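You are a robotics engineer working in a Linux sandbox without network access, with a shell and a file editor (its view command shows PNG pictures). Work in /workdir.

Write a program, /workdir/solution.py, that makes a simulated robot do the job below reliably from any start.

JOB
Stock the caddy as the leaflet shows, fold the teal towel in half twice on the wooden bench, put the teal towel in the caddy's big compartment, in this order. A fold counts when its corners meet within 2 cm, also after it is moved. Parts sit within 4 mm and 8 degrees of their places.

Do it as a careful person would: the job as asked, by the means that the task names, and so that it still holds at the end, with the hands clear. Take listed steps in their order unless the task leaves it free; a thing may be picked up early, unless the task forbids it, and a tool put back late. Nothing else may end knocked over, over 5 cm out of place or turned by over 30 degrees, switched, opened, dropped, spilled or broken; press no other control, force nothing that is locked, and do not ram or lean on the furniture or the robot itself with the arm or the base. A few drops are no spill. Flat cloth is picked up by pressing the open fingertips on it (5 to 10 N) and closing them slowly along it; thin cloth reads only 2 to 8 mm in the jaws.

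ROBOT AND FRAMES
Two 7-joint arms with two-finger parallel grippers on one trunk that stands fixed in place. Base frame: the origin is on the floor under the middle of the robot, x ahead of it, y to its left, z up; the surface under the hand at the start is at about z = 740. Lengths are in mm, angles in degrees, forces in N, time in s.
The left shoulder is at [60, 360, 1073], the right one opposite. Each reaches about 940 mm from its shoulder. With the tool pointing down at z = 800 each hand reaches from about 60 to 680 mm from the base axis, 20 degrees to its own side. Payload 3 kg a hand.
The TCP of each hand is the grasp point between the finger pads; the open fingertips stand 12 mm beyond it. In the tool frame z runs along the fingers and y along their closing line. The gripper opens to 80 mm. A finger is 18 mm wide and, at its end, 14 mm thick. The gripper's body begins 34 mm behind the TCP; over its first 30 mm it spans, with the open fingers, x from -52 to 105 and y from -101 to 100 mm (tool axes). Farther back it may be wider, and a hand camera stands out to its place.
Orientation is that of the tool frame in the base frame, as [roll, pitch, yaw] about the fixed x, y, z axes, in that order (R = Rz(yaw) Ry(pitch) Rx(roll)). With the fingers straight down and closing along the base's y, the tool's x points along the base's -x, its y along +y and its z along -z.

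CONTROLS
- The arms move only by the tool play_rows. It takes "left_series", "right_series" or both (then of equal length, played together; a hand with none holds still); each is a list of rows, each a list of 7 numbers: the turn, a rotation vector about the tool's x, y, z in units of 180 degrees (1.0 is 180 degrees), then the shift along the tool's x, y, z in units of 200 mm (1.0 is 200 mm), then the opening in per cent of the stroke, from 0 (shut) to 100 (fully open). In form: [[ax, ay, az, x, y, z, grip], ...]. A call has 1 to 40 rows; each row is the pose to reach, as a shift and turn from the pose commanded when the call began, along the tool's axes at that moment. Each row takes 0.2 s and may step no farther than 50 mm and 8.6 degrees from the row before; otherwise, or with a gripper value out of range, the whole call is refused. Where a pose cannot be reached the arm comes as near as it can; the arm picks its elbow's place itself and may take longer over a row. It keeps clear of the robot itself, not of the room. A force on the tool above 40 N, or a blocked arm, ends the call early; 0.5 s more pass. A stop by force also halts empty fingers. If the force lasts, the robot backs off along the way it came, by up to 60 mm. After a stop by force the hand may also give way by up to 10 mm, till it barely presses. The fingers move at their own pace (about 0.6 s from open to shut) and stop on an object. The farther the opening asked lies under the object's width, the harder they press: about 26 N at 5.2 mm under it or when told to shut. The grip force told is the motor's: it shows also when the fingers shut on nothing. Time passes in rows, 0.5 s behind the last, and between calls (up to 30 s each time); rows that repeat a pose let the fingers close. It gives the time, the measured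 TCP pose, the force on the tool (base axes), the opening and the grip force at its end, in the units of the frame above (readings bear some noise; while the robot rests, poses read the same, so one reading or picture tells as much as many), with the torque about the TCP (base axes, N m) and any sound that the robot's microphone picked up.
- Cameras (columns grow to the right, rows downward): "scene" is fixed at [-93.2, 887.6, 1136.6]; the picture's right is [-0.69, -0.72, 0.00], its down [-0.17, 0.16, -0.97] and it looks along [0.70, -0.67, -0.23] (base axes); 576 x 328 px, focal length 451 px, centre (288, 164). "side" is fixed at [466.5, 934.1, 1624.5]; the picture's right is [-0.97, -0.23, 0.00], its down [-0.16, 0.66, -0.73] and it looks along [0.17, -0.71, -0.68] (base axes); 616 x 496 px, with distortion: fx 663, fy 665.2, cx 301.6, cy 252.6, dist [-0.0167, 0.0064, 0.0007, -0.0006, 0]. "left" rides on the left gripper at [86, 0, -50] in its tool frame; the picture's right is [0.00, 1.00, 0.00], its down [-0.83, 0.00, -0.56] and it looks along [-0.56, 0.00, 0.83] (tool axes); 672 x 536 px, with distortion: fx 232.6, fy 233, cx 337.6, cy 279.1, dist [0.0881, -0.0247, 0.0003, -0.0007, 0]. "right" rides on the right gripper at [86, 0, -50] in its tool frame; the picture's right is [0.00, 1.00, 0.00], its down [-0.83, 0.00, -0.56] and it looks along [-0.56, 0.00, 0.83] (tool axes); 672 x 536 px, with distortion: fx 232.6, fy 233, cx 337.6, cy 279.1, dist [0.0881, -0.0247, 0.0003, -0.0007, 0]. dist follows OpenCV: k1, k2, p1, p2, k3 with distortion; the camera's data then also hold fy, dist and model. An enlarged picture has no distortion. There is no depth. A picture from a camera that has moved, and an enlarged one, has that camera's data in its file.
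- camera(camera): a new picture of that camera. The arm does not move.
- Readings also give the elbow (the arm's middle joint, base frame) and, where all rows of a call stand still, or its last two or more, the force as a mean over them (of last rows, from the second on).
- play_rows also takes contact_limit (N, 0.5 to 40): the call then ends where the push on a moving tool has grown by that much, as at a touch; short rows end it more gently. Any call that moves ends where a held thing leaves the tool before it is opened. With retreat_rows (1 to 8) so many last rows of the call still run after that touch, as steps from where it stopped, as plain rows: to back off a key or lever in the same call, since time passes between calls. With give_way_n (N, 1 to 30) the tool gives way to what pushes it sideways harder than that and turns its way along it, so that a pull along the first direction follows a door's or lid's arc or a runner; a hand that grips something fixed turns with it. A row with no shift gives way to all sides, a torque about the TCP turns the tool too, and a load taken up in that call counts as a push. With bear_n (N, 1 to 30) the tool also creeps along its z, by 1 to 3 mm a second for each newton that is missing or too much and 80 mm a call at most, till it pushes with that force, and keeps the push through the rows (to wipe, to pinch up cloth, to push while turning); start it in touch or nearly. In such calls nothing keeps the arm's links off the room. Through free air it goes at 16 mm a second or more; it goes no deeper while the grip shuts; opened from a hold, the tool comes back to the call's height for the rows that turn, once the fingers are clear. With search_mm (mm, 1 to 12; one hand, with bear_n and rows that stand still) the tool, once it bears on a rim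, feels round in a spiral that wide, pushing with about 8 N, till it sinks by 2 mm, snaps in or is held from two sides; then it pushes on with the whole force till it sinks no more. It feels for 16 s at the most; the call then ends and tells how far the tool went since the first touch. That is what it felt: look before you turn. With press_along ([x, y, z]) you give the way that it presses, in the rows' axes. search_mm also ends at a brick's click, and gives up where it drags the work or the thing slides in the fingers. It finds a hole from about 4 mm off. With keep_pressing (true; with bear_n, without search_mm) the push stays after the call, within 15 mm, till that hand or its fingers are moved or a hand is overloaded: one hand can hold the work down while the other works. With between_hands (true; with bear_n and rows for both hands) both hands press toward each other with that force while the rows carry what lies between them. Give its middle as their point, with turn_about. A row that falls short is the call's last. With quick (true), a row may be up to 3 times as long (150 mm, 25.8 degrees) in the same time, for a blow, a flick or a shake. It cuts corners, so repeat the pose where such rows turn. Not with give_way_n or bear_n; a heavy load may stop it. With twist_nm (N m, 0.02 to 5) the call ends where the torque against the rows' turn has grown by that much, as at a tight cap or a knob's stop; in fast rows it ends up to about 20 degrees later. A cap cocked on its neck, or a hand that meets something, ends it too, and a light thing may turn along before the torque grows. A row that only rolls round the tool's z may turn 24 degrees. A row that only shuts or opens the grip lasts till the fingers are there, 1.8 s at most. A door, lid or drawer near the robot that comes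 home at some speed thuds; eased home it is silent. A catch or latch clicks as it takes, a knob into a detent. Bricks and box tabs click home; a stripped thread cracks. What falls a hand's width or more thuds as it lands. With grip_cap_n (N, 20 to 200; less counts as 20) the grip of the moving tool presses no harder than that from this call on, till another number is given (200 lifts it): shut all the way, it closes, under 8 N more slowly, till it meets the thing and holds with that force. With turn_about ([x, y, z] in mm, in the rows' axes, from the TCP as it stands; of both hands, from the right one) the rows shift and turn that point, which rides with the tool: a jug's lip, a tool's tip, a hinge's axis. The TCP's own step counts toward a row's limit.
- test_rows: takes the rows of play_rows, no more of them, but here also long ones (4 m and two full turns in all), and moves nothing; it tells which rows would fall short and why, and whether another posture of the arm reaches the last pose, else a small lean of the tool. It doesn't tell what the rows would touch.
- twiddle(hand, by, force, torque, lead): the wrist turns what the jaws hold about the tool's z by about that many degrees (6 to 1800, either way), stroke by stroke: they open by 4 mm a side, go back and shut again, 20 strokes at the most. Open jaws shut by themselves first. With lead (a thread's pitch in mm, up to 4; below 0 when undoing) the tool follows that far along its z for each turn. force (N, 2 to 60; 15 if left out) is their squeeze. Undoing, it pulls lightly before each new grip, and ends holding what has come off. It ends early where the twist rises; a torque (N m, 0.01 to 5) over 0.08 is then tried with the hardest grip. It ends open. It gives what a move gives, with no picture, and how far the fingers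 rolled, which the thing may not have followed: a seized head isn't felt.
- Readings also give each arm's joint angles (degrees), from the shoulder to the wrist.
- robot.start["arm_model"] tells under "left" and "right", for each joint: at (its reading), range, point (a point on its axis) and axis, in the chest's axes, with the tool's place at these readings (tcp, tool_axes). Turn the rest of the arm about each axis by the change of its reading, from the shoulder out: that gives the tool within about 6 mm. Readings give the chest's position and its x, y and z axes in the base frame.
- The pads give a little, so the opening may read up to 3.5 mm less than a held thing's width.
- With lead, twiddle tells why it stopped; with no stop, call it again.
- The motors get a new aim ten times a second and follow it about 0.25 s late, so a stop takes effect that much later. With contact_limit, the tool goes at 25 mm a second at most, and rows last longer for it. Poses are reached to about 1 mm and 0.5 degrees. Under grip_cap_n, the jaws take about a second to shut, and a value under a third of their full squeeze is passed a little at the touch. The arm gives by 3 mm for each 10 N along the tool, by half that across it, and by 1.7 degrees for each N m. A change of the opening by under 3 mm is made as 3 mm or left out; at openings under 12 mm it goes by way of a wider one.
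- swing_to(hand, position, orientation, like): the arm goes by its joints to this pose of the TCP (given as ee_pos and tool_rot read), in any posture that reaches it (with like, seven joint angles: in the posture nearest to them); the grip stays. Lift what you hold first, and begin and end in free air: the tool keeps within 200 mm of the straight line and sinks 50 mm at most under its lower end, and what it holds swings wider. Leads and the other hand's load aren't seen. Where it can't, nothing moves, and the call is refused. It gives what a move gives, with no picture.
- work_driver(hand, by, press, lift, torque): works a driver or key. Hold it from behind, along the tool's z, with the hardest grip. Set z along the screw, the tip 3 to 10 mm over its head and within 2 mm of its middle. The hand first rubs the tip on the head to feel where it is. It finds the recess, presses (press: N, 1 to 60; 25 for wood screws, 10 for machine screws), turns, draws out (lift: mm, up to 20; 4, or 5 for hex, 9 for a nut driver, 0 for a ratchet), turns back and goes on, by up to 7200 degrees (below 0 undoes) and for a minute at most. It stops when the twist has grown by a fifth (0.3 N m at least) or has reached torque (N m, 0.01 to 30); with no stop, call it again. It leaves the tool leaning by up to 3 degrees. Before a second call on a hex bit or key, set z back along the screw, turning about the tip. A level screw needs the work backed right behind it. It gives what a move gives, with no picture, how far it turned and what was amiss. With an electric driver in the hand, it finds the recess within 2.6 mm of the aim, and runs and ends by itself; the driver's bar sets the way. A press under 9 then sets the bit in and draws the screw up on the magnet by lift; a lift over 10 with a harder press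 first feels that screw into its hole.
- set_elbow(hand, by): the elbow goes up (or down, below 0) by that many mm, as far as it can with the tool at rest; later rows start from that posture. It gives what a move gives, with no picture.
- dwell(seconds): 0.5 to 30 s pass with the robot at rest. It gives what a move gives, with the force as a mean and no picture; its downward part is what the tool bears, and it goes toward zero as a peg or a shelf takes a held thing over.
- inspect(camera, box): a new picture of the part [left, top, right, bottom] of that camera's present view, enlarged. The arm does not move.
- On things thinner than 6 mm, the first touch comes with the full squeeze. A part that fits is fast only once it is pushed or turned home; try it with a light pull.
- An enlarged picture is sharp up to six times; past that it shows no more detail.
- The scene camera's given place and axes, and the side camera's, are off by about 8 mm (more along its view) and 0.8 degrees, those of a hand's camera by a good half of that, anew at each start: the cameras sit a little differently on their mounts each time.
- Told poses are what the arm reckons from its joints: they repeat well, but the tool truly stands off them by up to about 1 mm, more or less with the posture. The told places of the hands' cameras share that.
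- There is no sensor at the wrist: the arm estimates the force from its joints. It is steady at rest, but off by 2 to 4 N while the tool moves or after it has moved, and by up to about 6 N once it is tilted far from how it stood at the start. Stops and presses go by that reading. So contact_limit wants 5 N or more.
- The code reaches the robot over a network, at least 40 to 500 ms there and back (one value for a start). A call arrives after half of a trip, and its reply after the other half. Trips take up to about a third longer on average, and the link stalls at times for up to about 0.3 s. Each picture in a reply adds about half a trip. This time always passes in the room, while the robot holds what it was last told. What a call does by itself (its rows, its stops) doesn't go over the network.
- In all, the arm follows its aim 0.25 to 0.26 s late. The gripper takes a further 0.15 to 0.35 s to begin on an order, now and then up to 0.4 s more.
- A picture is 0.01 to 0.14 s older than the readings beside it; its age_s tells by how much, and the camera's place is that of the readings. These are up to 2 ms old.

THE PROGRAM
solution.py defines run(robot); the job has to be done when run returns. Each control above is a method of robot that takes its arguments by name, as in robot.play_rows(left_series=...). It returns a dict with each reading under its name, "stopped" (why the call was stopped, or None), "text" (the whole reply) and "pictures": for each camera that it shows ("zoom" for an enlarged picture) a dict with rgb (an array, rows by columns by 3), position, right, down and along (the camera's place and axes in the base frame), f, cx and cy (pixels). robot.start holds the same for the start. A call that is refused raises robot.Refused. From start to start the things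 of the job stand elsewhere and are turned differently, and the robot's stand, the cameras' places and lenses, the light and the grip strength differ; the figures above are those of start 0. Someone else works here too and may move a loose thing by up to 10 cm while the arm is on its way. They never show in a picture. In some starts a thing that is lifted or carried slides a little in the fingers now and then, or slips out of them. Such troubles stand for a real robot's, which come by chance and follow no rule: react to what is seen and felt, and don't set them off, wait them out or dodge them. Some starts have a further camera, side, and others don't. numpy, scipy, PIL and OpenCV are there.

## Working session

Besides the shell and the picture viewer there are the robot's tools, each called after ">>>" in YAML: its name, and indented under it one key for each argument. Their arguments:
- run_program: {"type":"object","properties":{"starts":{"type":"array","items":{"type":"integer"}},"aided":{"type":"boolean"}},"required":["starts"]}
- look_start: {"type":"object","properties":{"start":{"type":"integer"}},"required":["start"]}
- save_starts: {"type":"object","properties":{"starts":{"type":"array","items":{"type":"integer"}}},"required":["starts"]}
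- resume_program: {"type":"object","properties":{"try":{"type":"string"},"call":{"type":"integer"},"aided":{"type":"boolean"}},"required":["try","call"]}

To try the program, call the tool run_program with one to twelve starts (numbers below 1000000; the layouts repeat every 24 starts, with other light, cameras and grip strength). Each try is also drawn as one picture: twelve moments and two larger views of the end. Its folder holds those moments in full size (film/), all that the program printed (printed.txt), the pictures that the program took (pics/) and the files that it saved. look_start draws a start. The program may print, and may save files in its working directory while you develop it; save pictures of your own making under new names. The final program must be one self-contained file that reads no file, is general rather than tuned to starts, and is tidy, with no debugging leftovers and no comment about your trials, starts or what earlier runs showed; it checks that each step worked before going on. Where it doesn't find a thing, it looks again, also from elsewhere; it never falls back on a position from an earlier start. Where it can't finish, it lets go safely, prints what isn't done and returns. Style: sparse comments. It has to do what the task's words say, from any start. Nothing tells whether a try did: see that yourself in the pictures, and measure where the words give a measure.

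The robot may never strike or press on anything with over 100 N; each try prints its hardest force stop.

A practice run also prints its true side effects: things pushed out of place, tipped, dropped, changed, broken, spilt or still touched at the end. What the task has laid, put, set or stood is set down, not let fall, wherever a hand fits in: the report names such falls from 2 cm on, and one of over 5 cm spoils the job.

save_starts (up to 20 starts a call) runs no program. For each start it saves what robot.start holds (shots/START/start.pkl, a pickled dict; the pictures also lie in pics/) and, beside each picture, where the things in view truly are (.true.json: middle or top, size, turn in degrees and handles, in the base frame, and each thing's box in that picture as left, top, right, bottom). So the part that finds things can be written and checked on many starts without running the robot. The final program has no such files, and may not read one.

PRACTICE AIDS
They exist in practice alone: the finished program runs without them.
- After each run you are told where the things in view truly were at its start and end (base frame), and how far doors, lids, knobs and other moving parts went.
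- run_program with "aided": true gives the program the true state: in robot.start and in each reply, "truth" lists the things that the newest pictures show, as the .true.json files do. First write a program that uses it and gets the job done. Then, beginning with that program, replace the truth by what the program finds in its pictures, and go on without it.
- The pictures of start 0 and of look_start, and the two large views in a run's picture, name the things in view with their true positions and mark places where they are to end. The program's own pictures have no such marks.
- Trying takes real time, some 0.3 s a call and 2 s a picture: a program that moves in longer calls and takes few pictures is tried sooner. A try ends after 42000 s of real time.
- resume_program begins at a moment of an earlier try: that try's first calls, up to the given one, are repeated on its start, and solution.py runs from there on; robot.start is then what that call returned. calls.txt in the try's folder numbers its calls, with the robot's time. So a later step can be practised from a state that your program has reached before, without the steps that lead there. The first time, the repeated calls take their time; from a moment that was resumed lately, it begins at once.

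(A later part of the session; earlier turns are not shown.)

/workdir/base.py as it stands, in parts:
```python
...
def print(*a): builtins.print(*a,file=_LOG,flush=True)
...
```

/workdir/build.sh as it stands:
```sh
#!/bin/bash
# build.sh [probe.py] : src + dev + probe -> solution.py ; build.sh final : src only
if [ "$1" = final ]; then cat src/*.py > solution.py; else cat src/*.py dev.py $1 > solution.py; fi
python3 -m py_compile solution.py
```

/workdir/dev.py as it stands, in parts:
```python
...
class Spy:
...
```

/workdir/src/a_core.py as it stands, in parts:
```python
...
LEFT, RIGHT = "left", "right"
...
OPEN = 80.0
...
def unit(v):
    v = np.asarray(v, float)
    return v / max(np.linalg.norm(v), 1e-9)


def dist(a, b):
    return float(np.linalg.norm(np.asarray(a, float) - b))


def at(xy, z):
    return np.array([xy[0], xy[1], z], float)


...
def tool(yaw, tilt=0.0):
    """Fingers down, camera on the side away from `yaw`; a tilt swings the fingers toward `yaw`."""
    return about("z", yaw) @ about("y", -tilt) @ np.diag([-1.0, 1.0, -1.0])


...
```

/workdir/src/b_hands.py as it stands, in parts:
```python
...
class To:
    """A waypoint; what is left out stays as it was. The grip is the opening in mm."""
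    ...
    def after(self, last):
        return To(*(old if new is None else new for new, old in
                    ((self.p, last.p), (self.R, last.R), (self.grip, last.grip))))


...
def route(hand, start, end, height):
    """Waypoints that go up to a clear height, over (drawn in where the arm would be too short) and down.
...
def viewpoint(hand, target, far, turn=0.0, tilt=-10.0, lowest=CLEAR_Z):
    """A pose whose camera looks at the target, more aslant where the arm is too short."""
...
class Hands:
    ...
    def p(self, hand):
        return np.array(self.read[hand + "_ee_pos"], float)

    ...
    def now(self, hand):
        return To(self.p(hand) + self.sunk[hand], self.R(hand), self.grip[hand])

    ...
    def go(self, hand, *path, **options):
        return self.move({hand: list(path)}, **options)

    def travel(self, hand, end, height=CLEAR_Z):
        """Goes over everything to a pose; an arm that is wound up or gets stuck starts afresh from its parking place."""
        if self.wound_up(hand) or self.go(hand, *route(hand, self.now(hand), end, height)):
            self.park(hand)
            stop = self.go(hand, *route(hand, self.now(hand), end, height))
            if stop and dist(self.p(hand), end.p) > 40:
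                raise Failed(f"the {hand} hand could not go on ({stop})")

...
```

```bash
cd /workdir && cat > q23.py <<'EOF'
def run(robot):
    robot = Spy(robot); hands = Hands(robot); hand = LEFT
    place = np.array([646, -39])
    for turn, tilt in ((60, -10), (0, -15), (-60, -10), (-180, -25)):
        pose = viewpoint(hand, at(place, 760), 300, turn, tilt, 1000)
        hands.travel(hand, To(pose.p, pose.R, OPEN), 1000)
        print(turn, hands.p(hand), hands.read["left_joint angles"])
    grasp = To((653, 245, 762), tool(0, -28), 24); goal = To((690, -41, 833), tool(-61, 62))
    path = route(hand, hands.now(hand), grasp, 991) + route(hand, grasp, goal, 991)
    last, steps = hands.now(hand), []
    for w in path:
        last = w.after(last); steps.append(last)
    rows = np.array(hands.rows(hand, steps))
    print(np.round(rows[:, :3], 2).tolist())
    print(robot.test_rows(left_series=rows.tolist())["text"][:400])
    prev = np.zeros(3)
    for r in rows:
        o = r[:3] - 2 * unit(r[:3])
        if dist(o, prev) < dist(r[:3], prev): r[:3] = o
        prev = r[:3]
    print(np.round(rows[:, :3], 2).tolist())
    print(robot.test_rows(left_series=rows.tolist())["text"][:400])
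    print(hands.go(hand, *route(hand, hands.now(hand), To((653, 245, 1000), tool(10, -28)), 991)), hands.read["left_joint angles"])
EOF
./build.sh q23.py
```

```text
(no output)
```

>>> run_program:
  starts: [95]
  aided: true

```text
start 95: the program ran to its end; ended at 25 s after 7 calls; force stops 0; side effects: none; picture: runs/059_start95/film.png
truly, at the start (base frame, mm): grey caddy middle [761.0, -15.0, 762.0], turned 80.0 degrees; green brush middle [652.0, 325.0, 758.0], turned -90.0 degrees; red brush middle [652.0, 285.0, 758.0], turned -90.0 degrees; yellow brush middle [652.0, 245.0, 758.0], turned -90.0 degrees; orange bottle middle [858.0, 319.0, 805.0], turned -90.0 degrees; blue bottle middle [858.0, 251.0, 805.0], turned -90.0 degrees; purple jar middle [784.0, 249.0, 768.0], turned -90.0 degrees; pink jar middle [784.0, 321.0, 768.0], turned -90.0 degrees; teal towel middle [675.0, -389.0, 760.0], its own corners [[693.0, -356.0, 744.0], [747.0, -450.0, 741.0], [689.0, -429.0, 793.0], [582.0, -299.0, 741.0]], 30% lying open; wooden bench top [930.0, 50.0, 740.0], turned -90.0 degrees; caddy's big compartment top [783.0, -54.0, 744.0], turned 80.0 degrees
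truly, at the end (base frame, mm): grey caddy middle [761.0, -15.0, 762.0], turned 80.0 degrees; green brush middle [652.0, 325.0, 758.0], turned -90.0 degrees; red brush middle [652.0, 285.0, 758.0], turned -90.0 degrees; yellow brush middle [652.0, 245.0, 758.0], turned -90.0 degrees; orange bottle middle [858.0, 319.0, 805.0], turned -90.0 degrees; blue bottle middle [858.0, 251.0, 805.0], turned -90.0 degrees; purple jar middle [784.0, 249.0, 768.0], turned -90.0 degrees; pink jar middle [784.0, 321.0, 768.0], turned -90.0 degrees; teal towel middle [675.0, -389.0, 760.0], its own corners [[693.0, -356.0, 744.0], [747.0, -450.0, 741.0], [689.0, -429.0, 793.0], [582.0, -299.0, 741.0]], 30% lying open; wooden bench top [930.0, 50.0, 740.0], turned -90.0 degrees; caddy's big compartment top [783.0, -54.0, 744.0], turned 80.0 degrees; white drying tray middle [730.0, 285.0, 749.0], turned -90.0 degrees
60 [591.2 -64.8 999. ] [11.3, 33.9, 32.3, 86.1, -9.1, 69.2, 68.7]
0 [ 615.8  -18.3 1000. ] [8.0, 41.6, 38.2, 74.3, -22.0, 86.8, 12.0]
-60 [650.9  20.5 999.4] [-1.9, 38.5, 45.7, 84.5, -36.1, 76.0, -44.2]
-180 [ 640.7  -36.5 1001.3] [-22.4, 42.8, 65.8, 104.7, -60.4, 41.4, -144.0]
[[0.16, 0.0, -0.34], [0.23, 0.0, -0.48], [0.28, 0.0, -0.59], [0.32, 0.0, -0.68], [0.36, 0.0, -0.76], [0.4, 0.0, -0.83], [0.44, -0.0, -0.89], [-0.41, 0.0, 0.84], [-0.39, 0.01, 0.78], [-0.36, 0.01, 0.73], [-0.36, 0.01, 0.73], [-0.36, 0.01, 0.73], [-0.29, -0.01, 0.92], [0.14, -0.01, -0.97], [-0.01, -0.05, -0.93], [-0.15, -0.09, -0.89], [-0.28, -0.15, -0.83], [-0.28, -0.15, -0.83]]
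left hand would fall short: row 8, 9, 10, 11, 12, 13, 14 (row 8: joint 2, 7 at its end (1 is at the shoulder); short by 11.0 mm and 119.0 degrees; another posture of the arm reaches the last pose)
[[0.16, 0.0, -0.34], [0.23, 0.0, -0.48], [0.28, 0.0, -0.59], [0.32, 0.0, -0.68], [0.36, 0.0, -0.76], [0.4, 0.0, -0.83], [0.44, -0.0, -0.89], [0.47, -0.0, -0.96], [0.5, -0.01, -1.01], [0.53, -0.01, -1.06], [0.53, -0.01, -1.06], [0.53, -0.01, -1.06], [0.31, 0.01, -0.99], [0.14, -0.01, -0.97], [-0.01, -0.05, -0.93], [-0.15, -0.09, -0.89], [-0.28, -0.15, -0.83], [-0.28, -0.15, -0.83]]
every row is in reach
None [-13.4, 33.6, 27.9, 83.4, -3.8, 92.2, 24.5]
```

```bash
cd /workdir; cat runs/05[168]_*/log.txt | awk '$3=="holds"{print int($4*2+0.5)/2}' | sort -n | uniq -c | tr '\n' ';'; echo; for r in runs/058_*; do echo -n "${r##*_}: "; awk '$3=="TRUE" && $4!="tilt"{t[$4]=$5" "$6} $3=="DROP"{d[$4]=$5"/"$7} $3=="FAILED"{f[$4]=1} $3=="END" && ($4 in d || $4 in f){printf "%s %s %s %s | ", $4, d[$4], f[$4]?"FAIL":"ok", f[$4]?t[$4]:""}' $r/log.txt; echo; done
```

```text
     22 11.5;     82 12;      1 15;      6 21.5;     35 22;     33 22.5;      1 23;      1 41.5;     19 42.5;     48 43;      9 43.5;      1 44;      1 46;
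start74: green 12/26 ok  | blue 14/15 ok  | purple 10/21 ok  | pink 14/21 ok  | 
start76: red  FAIL [-168,-641,9] 88 | green 26/27 ok  | blue 21/24 ok  | orange 19/20 ok  | purple 17/22 FAIL [681,137,779] 98 | 
start78: green 22/26 FAIL [853,64,774] 110 | yellow 20/21 ok  | red 20/26 FAIL [913,216,749] 88 | orange 13/23 FAIL [860,291,761] 99 | 
start80: green 18/26 FAIL [907,121,749] 88 | red 16/25 FAIL [875,154,749] 88 | orange 28/31 ok  | purple 9/21 ok  | 
start82: 
start84: red 15/31 ok  | green 21/29 ok  | orange 16/28 FAIL [596,61,783] 86 | purple  FAIL  | pink 17/18 FAIL [584,207,781] 112 | 
start86: yellow 18/26 FAIL [913,49,749] 88 | red 3/23 ok  | blue 10/12 ok  | purple 5/22 FAIL [686,45,765] 88 | 
start87: red 14/29 FAIL [625,202,770] 103 | yellow 27/28 ok  | green 10/33 ok  | purple 17/18 ok  | 
start89: red 22/27 FAIL [884,-73,773] 109 | yellow 8/21 FAIL [658,198,760] 95 | blue  FAIL [908,176,758] 90 | purple 5/21 ok  | pink 17/37 ok  | 
start91: 
start93: red 15/29 FAIL [736,35,753] 88 | yellow 11/23 FAIL [774,-49,753] 88 | green 24/34 FAIL [758,75,752] 88 | blue 13/20 FAIL [891,119,758] 90 | 
start95: red 25/27 ok  | yellow  FAIL [652,245,758] 90 | green  FAIL [652,325,758] 90 | blue 3/20 ok  | 
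```

```bash
cd /workdir && for s in 84 78 93; do echo == $s; grep -v " test " runs/058_start$s/log.txt | grep -E "MISSED|located|transfer" | grep -B2 MISSED | grep -v "^--" | cut -c1-150 | head -9; done; grep -v " test " runs/058_start76/log.txt | grep -A14 "DROP purple" | grep -v spotted | cut -c1-150 | head -8;  grep -v " test " runs/058_start86/log.txt | grep -A40 "DROP purple" | grep -v spotted | cut -c1-150 | head -8
```

```text
== 84
363 522.6 transfer left orange -0.4 refused 0 grasp [612,23,786] [-65.7,4.6] 0.0 place [727,173,762] [90,0]
365 522.6 transfer left orange 9.9 refused 0 grasp [727,173,762] [-90,28] 0.0 place [590,-9,846] [-97.8,-62]
369 531.8 MISSED 38.4 [0.2,0.2,10.8]
423 586.2 transfer left orange -0.1 refused 0 grasp [612,23,787] [-65.5,24.4] 0.0 place [727,174,762] [90,20]
425 586.2 transfer left orange 9.9 refused 0 grasp [727,174,762] [-90,28] 0.0 place [591,-9,846] [-97.8,-62]
430 600.5 MISSED 38.0 [0.4,-0.7,12.9]
482 649.4 transfer left orange -5.6 refused 0 grasp [612,23,786] [-65.5,4.1] 0.0 place [727,174,762] [90,0]
484 649.4 transfer left orange 9.9 refused 0 grasp [727,174,762] [-90,28] 0.0 place [591,-9,846] [-97.8,-62]
488 659.1 MISSED 38.0 [0.1,0.1,11.1]
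== 78
400 770.6 transfer left orange -2.5 refused 0 grasp [876,280,769] [-32.1,3.1] 8.9 place [674,133,762] [-90,0]
415 792.9 transfer right orange 6.5 refused 6 grasp [674,133,762] [90,28] 0.0 place [807,29,846] [-98.5,-62]
419 802.1 MISSED 38.2 [-3.2,-2.4,22.2]
478 835.9 transfer left orange -4.0 refused 0 grasp [896,270,760] [-31.9,11.6] 8.8 place [674,133,762] [-90,20]
495 857.1 transfer right orange 6.6 refused 7 grasp [674,133,762] [90,28] 0.0 place [807,30,846] [-98.4,-62]
499 866.6 MISSED 38.4 [-0.3,-2,12.2]
== 93
350 618.5 transfer left yellow 0.8 refused 0 grasp [684,158,757] [14.5,-27] 0.0 place [736,35,760] [45,-28]
352 618.5 transfer left yellow 4.4 refused 0 grasp [736,35,760] [45,-28] 0.0 place [736,-106,833] [-97.6,62]
356 627.8 MISSED 23.8 [-0.1,-0.4,15.8]
384 668.7 transfer left yellow 1.2 refused 0 grasp [683,158,754] [-165,-1] 0.0 place [736,35,757] [-135,-0]
386 668.7 transfer left yellow 4.2 refused 0 grasp [736,35,760] [45,-28] 0.0 place [736,-106,833] [-97.5,62]
390 679.4 MISSED 23.5 [0.2,0.2,31.3]
482 836.5 transfer left yellow -0.9 refused 0 grasp [773,-48,759] [-163,-20] 0.0 place [738,35,759] [-135,-20]
484 836.5 transfer left yellow 3.2 refused 0 grasp [738,35,760] [45,-28] 0.0 place [737,-106,833] [-97.6,62]
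489 853.3 MISSED 23.8 [0.2,-0,28.8]
426 694.8 DROP purple 17 of 22
428 699.0 caddy votes 4.9
439 717.1   TRUE purple [715,122,778] 72 err 1.4 tilt 71.9
439 717.1 located purple from [716,124] at [720,143,770] [-2.1,-9.3,3.1] 32.4
442 732.4 transfer right purple -8.3 refused 0 grasp [711,103,784] [71.8,19.9] 16.7 place [706,-19,787] [-53.1,-52]
444 732.4 transfer left purple 10.2 refused 0 grasp [706,-19,787] [5.6,0] 0.0 place [715,124,797] [-137,0]
446 740.4 before grasp [722,149,770] [1.7,6.6,0] clarity 22.3 like 4.9
449 745.4 holds 42.8 [0.1,0.3,0.2]
436 882.1 DROP purple 5 of 22
438 884.7 caddy votes 5.3
449 906.5   TRUE purple [837,263,766] 88 err 1.3 tilt 85.9
449 906.5 located purple from [774,228] at [814,261,763] [10,0.6,0.7] 31.6
452 906.5 transfer left purple 4.8 refused 1 grasp [857,264,766] [-177,-4] 0.0 place [705,44,766] [-180,-0]
455 906.5 transfer left purple 4.8 refused 1 grasp [857,264,766] [-177,-4] 0.0 place [699,58,766] [-135,-0]
458 906.5 transfer left purple 4.8 refused 1 grasp [857,264,766] [-177,-4] 0.0 place [699,31,766] [-225,0]
460 906.5 transfer left purple 4.8 refused 0 grasp [857,264,766] [-177,-4] 0.0 place [686,63,766] [-90,-0]
```

```bash
cd /workdir && cat src/g_towel.py
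```

```text
# ---------------------------------------------------------------- spreading the towel

OVERHANG = 20.0
FRONT, SIDEWAYS = 180.0, -90.0


def survey(hands, room):
    """The towel's outline, from above."""
    plan = Plan(room.corner - 80, room.corner + (560, 600))
    for offset, tilt in (((180, 180), -10), ((150, 330), 0), ((230, 100), 10)):
        hands.travel(RIGHT, To(at(room.corner + offset, 1026), tool(0, tilt), OPEN), 860)
        towel = towel_outline(hands.look(RIGHT), plan)
        if towel is not None:
            return towel
    raise Failed("the towel is not to be seen")


def lane(room):
    """The y of the spread towel's middle: clear of the bench's right edge and, as far as may be, of the caddy."""
    walls = np.vstack(room.caddy.walls())
    limit = walls[walls[:, 0] < room.corner[0] + 200, 1].min(initial=np.inf)
    return float(np.clip(limit - SIDE / 2 - 38, room.corner[1] + 150, max(room.corner[1] + 180, -410)))


def on_cloth(view, pose, opening, towel):
    """Whether the towel still lies round both fingertips."""
    teal = tealness(view.rgb)
    tip, ahead, aside = pose.p + FINGERTIP * pose.R[:, 2], unit(pose.R[:, 0] * (1, 1, 0)), pose.R[:, 1]
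    offsets = [(-12, -12), (-12, 0), (-12, 12), (-12, 24), (0, 18), (0, 28), (12, 18), (12, 28), (24, 18)]
    for side in (1, -1):
        spots = [at(tip + side * max(opening / 2 + across, 0) * aside + along * ahead, BENCH_Z + 3) for across, along in offsets]
        spots = [spot for spot in spots if towel.depth(spot) > 4]
        if len(spots) < 3 or (view.sample(teal, np.array([spots])) > 0.3).mean() < 0.7:
            return False
    return True


def drag(hands, room, towel, track, opening=76.0):
    """Presses both fingertips on the towel and slides them along a track of (xy, heading across the tips).

    Returns where the spot that was pressed lies now."""
    def poses(flip, tilt):
        turns = [tool(angle + flip, tilt) for _, angle in track]
        return [To(at(xy, BENCH_Z + 2 + abs(tilt) / 7) - FINGERTIP * R[:, 2], R) for (xy, _), R in zip(track, turns)]

    def worth(flip, tilt):
        yaws = [yaw_and_tilt(RIGHT, w.p, w.R)[0] for w in poses(flip, tilt)]
        if np.abs(np.diff(yaws) - np.diff([angle for _, angle in track])).max() > 90:
            return -99
        return min(10, *[merit(RIGHT, w.p, w.R, opening, cloud) for w in poses(flip, tilt)]) - abs(tilt) / 8 - abs(yaws[0]) / 90

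    cloud = room.cloud()
    ways = sorted([(worth(flip, tilt), flip, tilt) for flip in (0, 180) for tilt in (0, 12, -12, 24, -24)], reverse=True)
    for score, flip, tilt in ways[:4]:
        first, *rest = poses(flip, tilt)
        above = To(first.p + 90 * UP, first.R, opening)
        if score > -4 and hands.can(RIGHT, route(RIGHT, hands.now(RIGHT), above, CLEAR_Z) + [first] + rest):
            break
    else:
        note("NO DRAG", ways[:3])
        return track[0][0]
    hands.travel(RIGHT, above)
    hands.go(RIGHT, To(first.p + 6 * UP), step=22)
    press = dict(bear_n=7, press_along=[float(v) for v in -first.R[2]])
    hands.go(RIGHT, To(), To(), To(), **press)
    now = hands.now(RIGHT)
    pressed = on_cloth(hands.look(RIGHT), now, opening, towel)
    note("drag", score, yaw_and_tilt(RIGHT, first.p, first.R), [np.r_[xy - room.corner, a] for xy, a in (track[0], track[-1])], "z", now.p[2], pressed)
    if pressed:
        hands.go(RIGHT, *[To(at(w.p, now.p[2]), w.R) for w in rest], step=18, turn=6, **press)
    hands.rise(RIGHT, 830)
    return track[-1 if pressed else 0][0]


@dataclass
class Hold:
    """Where to press the towel; the rest of it lies toward `trail` and reaches so far."""
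    spot: np.ndarray
    trail: float
    reach: float
    opening: float = 76.0

    def firm(self, towel, room):
        tips = [self.spot + side * (self.opening / 2 + 5) * toward(self.trail + 90) for side in (1, -1)]
        return all(towel.depth(tip) > 9 and (tip > room.corner + 12).all() for tip in tips)

    def creases(self, towel, within):
        return int((np.linalg.norm(towel.creases - self.spot, axis=1) < within).sum())

    def edge(self):
        return min((SIDEWAYS, FRONT), key=lambda edge: abs(wrap(edge - self.trail)))


def comb(hands, room, towel, hold, edge):
    """Turns the towel, slides it till all but the pressed spot hangs over an edge of the bench, and draws it back."""
    turn, radius = wrap(edge - hold.trail), np.clip(dist(hold.spot, towel.middle), 50, 105)
    way = int(edge == SIDEWAYS)
    line = np.array([min(room.corner[0] + 205, 750), lane(room)])

    def inside(far):
        return np.where(np.arange(2) == way, room.corner + far, line), hold.trail + turn

    start = hold.spot + radius * toward(hold.trail)
    end = inside(np.clip((start - room.corner)[way] - 60, 30, 105))[0]
    shares = np.linspace(0, 1, 2 + int(abs(turn) / 30))
    track = [(start + (end - start) * k - radius * toward(hold.trail + turn * k), hold.trail + turn * k) for k in shares]
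    back = min(hold.reach + 14, 305 if way else 815 - room.corner[0])
    return drag(hands, room, towel, track + [inside(29), inside(29), inside(back)], hold.opening)


def holds_on(towel):
    """Holds at the outline's corners and along it, each with the doubt that it is at the cloth's own hem."""
    for corner in towel.corners():
        for inset, opening in ((58, 66), (56, 50), (52, 34), (46, 20)):
            doubt = max(1.5 - corner["score"], 0) * 8 + (66 - opening) / 3
            yield doubt, Hold(corner["tip"] + inset * corner["inward"], heading(corner["inward"]), 412 - inset, opening)
    for index in range(0, len(towel.points), 10):
        middle, way, bend = fit_line(towel.run(index, -50, 50))
        yield min(bend * 3, 20) + min(fit_line(towel.run(index, -130, 130))[2], 20), Hold(
            middle + 42 * leftward(way), heading(leftward(way)), SIDE - 20)


def comb_flaws(hands, room, towel, square, last):
    """Combs the towel from its smoothest corner or edge, though not from where it was held last."""
    flaws = np.vstack([square.bare, towel.creases, towel.middle]).mean(0) - towel.middle

    def cost(doubt, hold):
        lee = unit(flaws) @ toward(hold.trail) * (towel.area > 0.45 * SPREAD ** 2)
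        again = sum(dist(hold.spot, spot) < 50 for spot in last)
        return doubt + hold.creases(towel, 30 + hold.opening / 2.5) * 0.7 + wrap(hold.edge() - hold.trail) ** 2 / 500 - 12 * lee + 45 * again

    holds = [(cost(doubt, hold), hold) for doubt, hold in holds_on(towel) if hold.firm(towel, room)]
    score, hold = min(holds, key=lambda h: h[0], default=(0, Hold(towel.middle, SIDEWAYS, 200, 40)))
    note("hold", score, hold.reach, hold.opening)
    return comb(hands, room, towel, hold, hold.edge())


def comb_square(hands, room, towel, square, last):
    """Combs the towel from a far edge over the front of the bench, so that it ends square to it."""
    holds = [Hold(square.toward(side, SIDE / 2 - 45), square.yaw + side + 180, SIDE - 42) for side in (0, 90, -90)]
    holds = [hold for hold in holds if hold.firm(towel, room) and hold.creases(towel, 130) < 25]
    if not holds:
        return comb_flaws(hands, room, towel, square, last)
    hold = min(holds, key=lambda h: abs(wrap(FRONT - h.trail)) + 3 * h.creases(towel, 130) + 60 * sum(dist(h.spot, s) < 50 for s in last))
    return comb(hands, room, towel, hold, FRONT)


class Spreading:
    """Lays the towel flat, step by step, with its near hem a little over the bench's edge."""

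    def __init__(self):
        self.last, self.clean = [], False

    def step(self, hands, room, towel):
        """Makes the next move; once none is needed, returns the near hem's corners, by hand."""
        square = Square(towel, room.corner)
        corners = {hand: square.toward(angle, SPREAD / 2 ** 0.5) for hand, angle in ((LEFT, 135), (RIGHT, -135))}
        over = room.corner[0] - np.array([corners[LEFT][0], corners[RIGHT][0]])
        self.clean |= all(towel.depth(c + 16 * unit(square.middle - c)) > 0 for c in corners.values()) and over.max() < 15
        note("towel", square.middle - room.corner, square.yaw, "area", towel.area / SPREAD ** 2 * 100, "filled", square.filled * 100, "creases", len(towel.creases), over, self.clean)
        if square.filled < 0.86 or towel.area < 0.6 * SPREAD ** 2:
            self.last, self.clean = [comb_flaws(hands, room, towel, square, self.last)], False
        elif (not self.clean or square.filled < 0.95 or len(towel.creases) > 40 or abs(square.yaw) > 6
              or abs(square.middle[1] - lane(room)) > 30 or over.min() < -60):
            self.last, self.clean = [comb_square(hands, room, towel, square, self.last)], False
        elif np.abs(over - OVERHANG).max() > 6:
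            spot, way = square.toward(180, 50), over.mean() - OVERHANG
            drag(hands, room, towel, [(spot, 0), (spot + (way + 2 * np.sign(way), 0), -square.yaw)])
        else:
            return corners
        return None


# ---------------------------------------------------------------- folding

HEM_HOLD = {LEFT: tool(90, -30), RIGHT: tool(-90, -20)}
HEM_POSTURE = {LEFT: [110, 57, -58, 105, 100, 20, 70], RIGHT: [-8, -6, -15, 152, 76, 30, -6]}
SIDES = ((LEFT, 1), (RIGHT, -1))
CORNER_INSET, LEAN, HEM_Z = 22.0, 42.0, 744.0
# how far the lower fingertip stands off the bench's edge, its height, and the opening
SCOOP = ((32, 707, 80), (6, 707, 80), (6, 716, 80), (6, 724, 72), (5, 731, 62), (5, 736, 52), (4, 739, 42),
         (3, 741, 32), (2, 742, 22), (1, 743, 12), *[(0, HEM_Z, 0)] * 4)


def holding_hem(hold, xy, z, lean=LEAN, way=0.0, grip=0.0, back=0.0):
    """The pose with the lower fingertip at a point, closing across a hem and leaning toward the cloth, which lies toward `way`."""
    R = about("z", way) @ about("y", -lean) @ hold
    middle = at(xy, z) + grip / 2 * R[:, 1] * np.sign(R[2, 1])
    return To(middle - (FINGERTIP + 9 * abs(hold[2, 0]) + back) * R[:, 2], R, grip)


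def before_hem(hold, spot, way=0.0):
    return holding_hem(hold, spot - 60 * toward(way), 870, 35, way, OPEN, 20)


def lies_as_before(hands, hand, room, towel):
    view, now = hands.look(hand), hands.now(hand)
    for box in finger_boxes(OPEN):
        view.cover(now.p + (box[:3] + CUBE * (box[3:] + 3)) @ now.R.T)
    grid = Plan(towel.points.min(0) - 40, towel.points.max(0) + 40, 8).xy.reshape(-1, 2)
    depth, spots = np.array([towel.depth(p) for p in grid]), np.insert(grid, 2, BENCH_Z + 6, axis=1)
    telling = (grid > room.corner + 10).all(1) & (abs(abs(depth) - 24) < 12) & view.shows(spots) & (view.sample(view.clear, spots[None])[0] > 0)
    agrees = (view.sample(tealness(view.rgb), spots[None])[0] > 0.3) == (depth > 0)
    note("as before", hand, telling.sum(), agrees[telling].mean() * 100)
    return agrees[telling].sum() >= 0.7 * telling.sum()


def scoop(hands, room, towel, holds, spots, way):
    """Brings a finger up under a hem that stands over the bench's edge and closes on both its faces; tells whether it holds."""
    def poses(*steps):
        return {h: [holding_hem(holds[h], spots[h] - off * toward(way), z, LEAN, way, grip) for off, z, grip in steps] for h in spots}

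    if not all(lies_as_before(hands, hand, room, towel) for hand in spots):
        return False
    stop = hands.move(poses((50, 740, OPEN))) or hands.move(poses(*SCOOP), step=14)
    note("held", [hands.width(h) for h in spots], *[hands.read[h + "_ft_force"] for h in spots])
    if stop or not holding_cloth(hands, *spots):
        hands.move(poses((2, 742, 20), (5, 738, 40), (12, 730, 60), (30, 730, 70), (55, 745, OPEN)), step=10)
        hands.move({h: [before_hem(holds[h], spots[h], way)] for h in spots})
        return False
    return True


def holding_cloth(hands, *which):
    return all(0.8 < hands.width(hand) < 25 for hand in which)


def abreast(spots, z, lean=LEAN, grip=0.0):
    return {h: holding_hem(HEM_HOLD[h], spots[h], z, lean, 0, grip) for h in SHOULDER}


def together(hands, *ways, **options):
    return hands.move({h: [way[h] for way in ways] for h in SHOULDER}, **options)


def lower_hem(hands, room, middle):
    """Where the corners of the trailing hem lie on the bench, by hand; None if they are not seen."""
    plan = Plan((room.corner[0] - 50, middle - 220), (room.corner[0] + 125, middle + 220))
    corners = {}
    for hand, side in SIDES:
        part = towel_outline(hands.look(hand), plan)
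        if part is None:
            return None
        guess = part.points[(part.points @ (-1, side)).argmax()]
        corner = part.corner_near(guess, 15)
        corners[hand] = guess if corner is None else corner
    note("hem", [c - room.corner for c in corners.values()])
    lies_well = abs(dist(*corners.values()) - SIDE) < 14 and all(c[0] > room.corner[0] - 8 for c in corners.values())
    return corners if lies_well else None


def fold_once(hands, room, towel, corners):
    """Takes the near hem by both corners, trails the towel onto the bench and lays the hem back on the other."""
    edge = room.corner[0]
    spots = {h: np.array([edge + 1, corners[h][1] - side * (CORNER_INSET + 1.5)]) for h, side in SIDES}
    middle, half = (spots[LEFT][1] + spots[RIGHT][1]) / 2, SIDE / 2 - CORNER_INSET

    def both(x, z, lean, grip=0.0):
        way = abreast({h: (edge + x, middle + side * half) for h, side in SIDES}, z, lean, grip)
        return way if slack(LEFT, way[LEFT].p, way[LEFT].R) > 5 else both(x - 3, z, lean, grip)

    def trail(height):
        stop = together(hands, both(0, 1030, 22), both(-35, 1030, 22), both(-35, height, 22), step=30)
        if stop or together(hands, both(50, height, 28), both(168, 880, 42), both(145, 850, 30), step=20):
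            return None
        return lower_hem(hands, room, middle)

    def lay_back(hem):
        along = unit(hem[LEFT] - hem[RIGHT])
        inward = -leftward(along)
        ends = {h: (hem[LEFT] + hem[RIGHT]) / 2 + side * half * along + (spots[h][0] - corners[h][0] + 6) * inward for h, side in SIDES}
        note("ends", *[e - room.corner for e in ends.values()])

        def short_of(far, z, lean=LEAN, grip=0.0):
            return abreast({h: ends[h] + far * inward for h in ends}, z, lean, grip)

        together(hands, short_of(55, 815, 34), short_of(16, 780, 40), short_of(0, 757), step=15)
        together(hands, *[short_of(0, z, LEAN, grip) for z, grip in ((759, 14), (761, 24), (760, 34), (758, 34))])
        together(hands, short_of(-30, 760, LEAN, 34), short_of(-45, 790, LEAN, 34), short_of(-70, 900, 30, 34), step=14)

    for hand in (RIGHT, LEFT):
        hands.swing(hand, both(-35, ALOFT_Z, 22, OPEN)[hand], HEM_POSTURE[hand])
    ready = not hands.move({h: [before_hem(HEM_HOLD[h], spots[h])] for h in spots})
    if ready and scoop(hands, room, towel, HEM_HOLD, spots, 0):
        together(hands, both(0, 790, 36), both(0, 900, 28), step=30)
        for height in (1006, 1011, 1002):
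            hem = trail(height) if holding_cloth(hands, LEFT, RIGHT) else None
            if hem is not None and holding_cloth(hands, LEFT, RIGHT):
                lay_back(hem)
                break
        else:
            together(hands, both(150, 900, 30), both(150, 765, 30), *[both(150, 765, 30, 30)] * 3, both(0, 900, 30, 30), step=20)
    hands.go(LEFT, To(hands.p(LEFT) + (-40, 60, 90)))
    hands.park(LEFT)


def lined_up(hands, room, towel, box, size, anchor, place, across=0):
    """Whether the folded towel lies square to the bench with the middle of one side at a place; if not, slides it there."""
    way = place - box.point(*anchor)
    note("box", box.middle - room.corner, box.yaw, box.size, box.filled * 100, "way", way)
    if abs(box.yaw) < 2.5 and abs(way @ anchor) < 4 and dist(way, 0) < 15:
        return True
    spot = box.point(*anchor) - about("z", box.yaw)[:2, :2] @ (size * anchor / 2)
    drag(hands, room, towel, [(spot, across + box.yaw), (np.array(place) - size * anchor / 2 + unit(way), across)])
    return False


def fold_again(hands, room, towel, box, size):
    """Takes the strip's right end, which stands over the bench's edge, and carries it over to the left end."""
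    hold, left_end = tool(-90), box.point(-0.12, 1)
    start = np.array([box.point(-0.12, -1)[0], room.corner[1] + 1])
    end = left_end - (start[1] - left_end[1] + size[1] + 15) * toward(box.yaw + 90)

    def arc_at(share, z, lean):
        return holding_hem(hold, start + (end - start) * share, z, lean, 90)

    hands.go(RIGHT, before_hem(hold, start, 90))
    if scoop(hands, room, towel, {RIGHT: hold}, {RIGHT: start}, 90):
        hands.go(RIGHT, arc_at(0.03, 775, 38), arc_at(0.2, 830, 25), arc_at(0.5, 855, 0), arc_at(0.72, 835, -15), step=20)
        hands.go(RIGHT, arc_at(0.92, 790, -18), arc_at(1, 757, -18), step=15)
        hands.set_grip(RIGHT, 56)
        hands.go(RIGHT, To(hands.p(RIGHT) + (0, 10, 50)), step=15)
    hands.rise(RIGHT, 950)


# ---------------------------------------------------------------- putting the towel away

PACKET_TILTS = (0, 15, -18, -35)
PACKET_WAY = {LEFT: 0, RIGHT: 90}
PACKET, PACKET_OPENING = 150.0, 30.0


def layings(hand, tilt, room):
    """Paths that trail the hanging towel over a wall, which sweeps its layers one way, into the big compartment.

    They come with their merits, the best first; the last pose is for the open hand."""
    middle, cloud, found = room.caddy.compartment(), room.cloud(), []
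    for (side, outside), askew, flipped in product(((0, 214), (180, 150)), (0, 12, -12), (0, 1)):
        way, hold = room.caddy.yaw + side + askew, tool(180 * flipped - 90, tilt)

        def pose(far, z, lean):
            return holding_hem(hold, middle + far * toward(way), z, lean, way)

        def worth(*poses):
            return min(10, *[merit(hand, w.p, w.R, PACKET_OPENING, cloud) for w in poses])

        first = max((15, 30, 0, 45), key=lambda lean: worth(pose(outside, 879, lean)) - abs(lean - 20) / 20)
        if worth(pose(outside, 879, first)) < 1:
            continue
        paths = []
        for last, high in product((20, 8, 32), (0, 15, 30, 45)):
            end = -46 + high / 3
            stops = ((outside, 915), (outside, 879), (95, 872), (20, 826 + high / 2), (end, 768 + high), (end - 18, 780 + high))
            path = [pose(far, z, first + (last - first) * share) for (far, z), share in zip(stops, (0, 0, 0.3, 0.7, 1, 1))]
            score = worth(*path[-2:])
            if score > 1:
                paths.append((min(score, worth(*path[:-2])) - high / 8 - abs(last - 22) / 12, path))
        score, path = max(paths, key=lambda p: p[0], default=(-99, None))
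        if score > -6:
            found.append((score - abs(askew) / 6 - 20 * flipped - 2 * (path[0].p[0] < room.corner[0] + 20), path))
    return sorted(found, key=lambda f: -f[0])


def carryings(hand, start, end):
    """Routes over the stocked caddy; in some the hand stands upright while it turns."""
    for height in (1085, 1050):
        yield route(hand, start, end, height)
        a, b = (To(at(start.p + (end.p - start.p) * share, height), tool(yaw_and_tilt(hand, w.p, w.R)[0]))
                for share, w in ((0.3, start), (0.6, end)))
        yield route(hand, start, a, height) + route(hand, a, b, height) + route(hand, b, end, height)


def way_on(hands, hand, before, laying):
    """A route from the end of one path to the start of another, such that the arm can go all three; or None."""
    return next((way for way in carryings(hand, before[-1], laying[0]) if hands.can(hand, before + way + laying)), None)


def spine_spot(hand, room):
    """Where the folded towel's spine is to stand over the bench's edge for this hand."""
    return np.array([room.corner[0] + 1, lane(room) + 70]) if hand == LEFT else room.corner + (115, 1)


def ways_into_caddy(hand, room):
    """A hand's ways to lay the towel into the caddy, as (merit, tilt, path), the best first."""
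    found = []
    for tilt in PACKET_TILTS:
        taking = holding_hem(tool(-90, tilt), spine_spot(hand, room), HEM_Z, LEAN, PACKET_WAY[hand])
        ease = posture(hand, taking.p, taking.R)[0]
        if ease > 3:
            found += [(score + min(ease, 8) / 4 - abs(tilt) / 20, tilt, path) for score, path in layings(hand, tilt, room)[:4]]
    note("ways", hand, sorted([f[0] for f in found])[::-1][:5])
    return sorted(found, key=lambda f: -f[0])


def plan_stowing(hands, hand, room, spot):
    """The hand's tilt and the paths that lift, carry and lay the towel, or None."""
    way = PACKET_WAY[hand]
    for score, tilt, laying in ways_into_caddy(hand, room):
        hold = tool(-90, tilt)
        taking = route(hand, hands.now(hand), before_hem(hold, spot, way), ALOFT_Z)
        taking += [holding_hem(hold, spot - off * toward(way), z, LEAN, way, grip) for off, z, grip in (*SCOOP[:2], SCOOP[-1])]
        lifting = [holding_hem(hold, spot + far * toward(way), z, lean, way) for far, z, lean in ((25, 790, 32), (60, 860, 20), (65, 910, 15))]
        carrying = way_on(hands, hand, taking + lifting, laying)
        if carrying is not None:
            note("stow", hand, tilt, score, laying[-2].p, wrap(heading(laying[0].p - laying[-1].p) - room.caddy.yaw), laying[0].R[2, 1], laying[-1].R[2, 1])
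            return tilt, lifting, carrying, laying
    return None


def caddy_in_sight(hands, hand, room):
    view = hands.look(hand)
    caddy, clarity = room.caddy.fitted(view)
    if clarity < 1.5:
        caddy, clarity = (spot_caddy(view) or caddy).fitted(view)
    note("over caddy", caddy.xy - room.caddy.xy, clarity * 10, hands.width(hand))
    return caddy if clarity > 1.5 else room.caddy


def put_away(hands, hand, room, towel, spot, plan):
    """Takes the folded towel by its spine and lays it into the big compartment; tells whether it got there."""
    tilt, lifting, carrying, laying = plan
    hold, way = tool(-90, tilt), PACKET_WAY[hand]
    hands.travel(hand, before_hem(hold, spot, way), ALOFT_Z)
    if not scoop(hands, room, towel, {hand: hold}, {hand: spot}, way):
        return False
    stop = hands.go(hand, *lifting, step=20) or not holding_cloth(hands, hand) or hands.go(hand, *carrying[:-1], step=25, turn=5)
    if not stop:
        planned, room.caddy = room.caddy, caddy_in_sight(hands, hand, room)
        if dist(planned.xy, room.caddy.xy) > 8 or abs(wrap(planned.yaw - room.caddy.yaw)) > 4:
            ways = ((way_on(hands, hand, [hands.now(hand)], path), path) for _, path in layings(hand, tilt, room))
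            laying = next((way + path for way, path in ways if way), None)
            if laying is None:
                raise Failed("the caddy has been moved out of reach")
        stop = hands.go(hand, *laying[:-4], step=20, turn=5) or hands.go(hand, *laying[-4:-1], step=10)
    hands.look(hand)
    laid = not stop and holding_cloth(hands, hand)
    hands.set_grip(hand, PACKET_OPENING)
    if laid:
        hands.go(hand, To(laying[-1].p), To(laying[-1].p + 40 * UP), step=8)
    hands.rise(hand, ALOFT_Z)
    return laid


class Stowing:
    """Brings the folded towel's spine over the edge from which a hand can take it to the caddy, and has it carried there."""

    def __init__(self, room):
        self.way = PACKET_WAY[RIGHT]
        merits = {hand: max([w[0] for w in ways_into_caddy(hand, room)], default=-99) for hand in SHOULDER}
        self.choice = sorted(merits, key=lambda hand: -merits[hand] - 1.5 * (hand == RIGHT))

    def step(self, hands, room, towel, box):
        """Makes the next move; tells whether the towel is in the caddy."""
        if not self.choice:
            raise Failed("no way to lay the towel into the caddy")
        hand = self.choice[0]
        way, spot = PACKET_WAY[hand], spine_spot(hand, room)
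        inward = np.round(toward(way))
        if way != self.way:
            end = spot + 75 * inward
            if drag(hands, room, towel, [(box.middle, self.way + box.yaw), (box.middle, way), (end, way)]) is end:
                self.way = way
        elif lined_up(hands, room, towel, box, box.size, inward, spot + (PACKET - OVERHANG - 3) * inward, way):
            spot = np.where(inward, spot, box.point(*-inward))
            room.caddy = find_caddy(hands, RIGHT, room.caddy.xy)
            make_way(hands, hand)
            plan = plan_stowing(hands, hand, room, spot)
            if plan is not None:
                return put_away(hands, hand, room, towel, spot, plan)
            self.choice.pop(0)
        return False


def fold_and_stow(hands, room):
    """Looks at the towel and makes the move that its shape calls for, till it is carried to the caddy."""
    spreading, made, sizes, stowing = Spreading(), 0, {}, None
    for _ in range(45):
        make_way(hands, RIGHT)
        towel = survey(hands, room)
        box = Box(towel)
        folds = box.folds() if box.folds() <= made else 0
        size = sizes.setdefault(folds, box.size)
        if folds == 0:
            corners = spreading.step(hands, room, towel)
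            if corners is not None:
                note("SPREAD")
                fold_once(hands, room, towel, corners)
                made, sizes = 1, {}
                note("FOLD1")
        elif folds == 1:
            if lined_up(hands, room, towel, box, size, (0, 1), room.corner + (115, size[1] - OVERHANG - 2)):
                fold_again(hands, room, towel, box, size)
                made, stowing = 2, None
                note("FOLD2")
        else:
            stowing = stowing or Stowing(room)
            if stowing.step(hands, room, towel, box):
                return
    raise Failed("the towel does not fold neatly")


def check_towel(hands, room):
    middle = room.caddy.compartment()
    make_way(hands, LEFT)
    hands.travel(LEFT, viewpoint(LEFT, at(middle, FLOOR_Z), 300, 0, -25, 1000), 1000)
    view = hands.look(LEFT)
    plan = Plan(middle - 260, middle + 260, 2.0)
    line = plan.outline(plan.draw(view, tealness(view.rgb), FLOOR_Z + 10) > 0.4)
    if line is None:
        raise Failed("it is not to be seen there")
    inside = (line - middle) @ about("z", room.caddy.yaw)[:2, :2]
    note("in compartment", inside.min(0), inside.max(0), Box(Outline(line)).size, Outline(line).area / SPREAD ** 2 * 100)
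    if np.abs(inside).max() > 118:
        raise Failed("it reaches over the wall")
```

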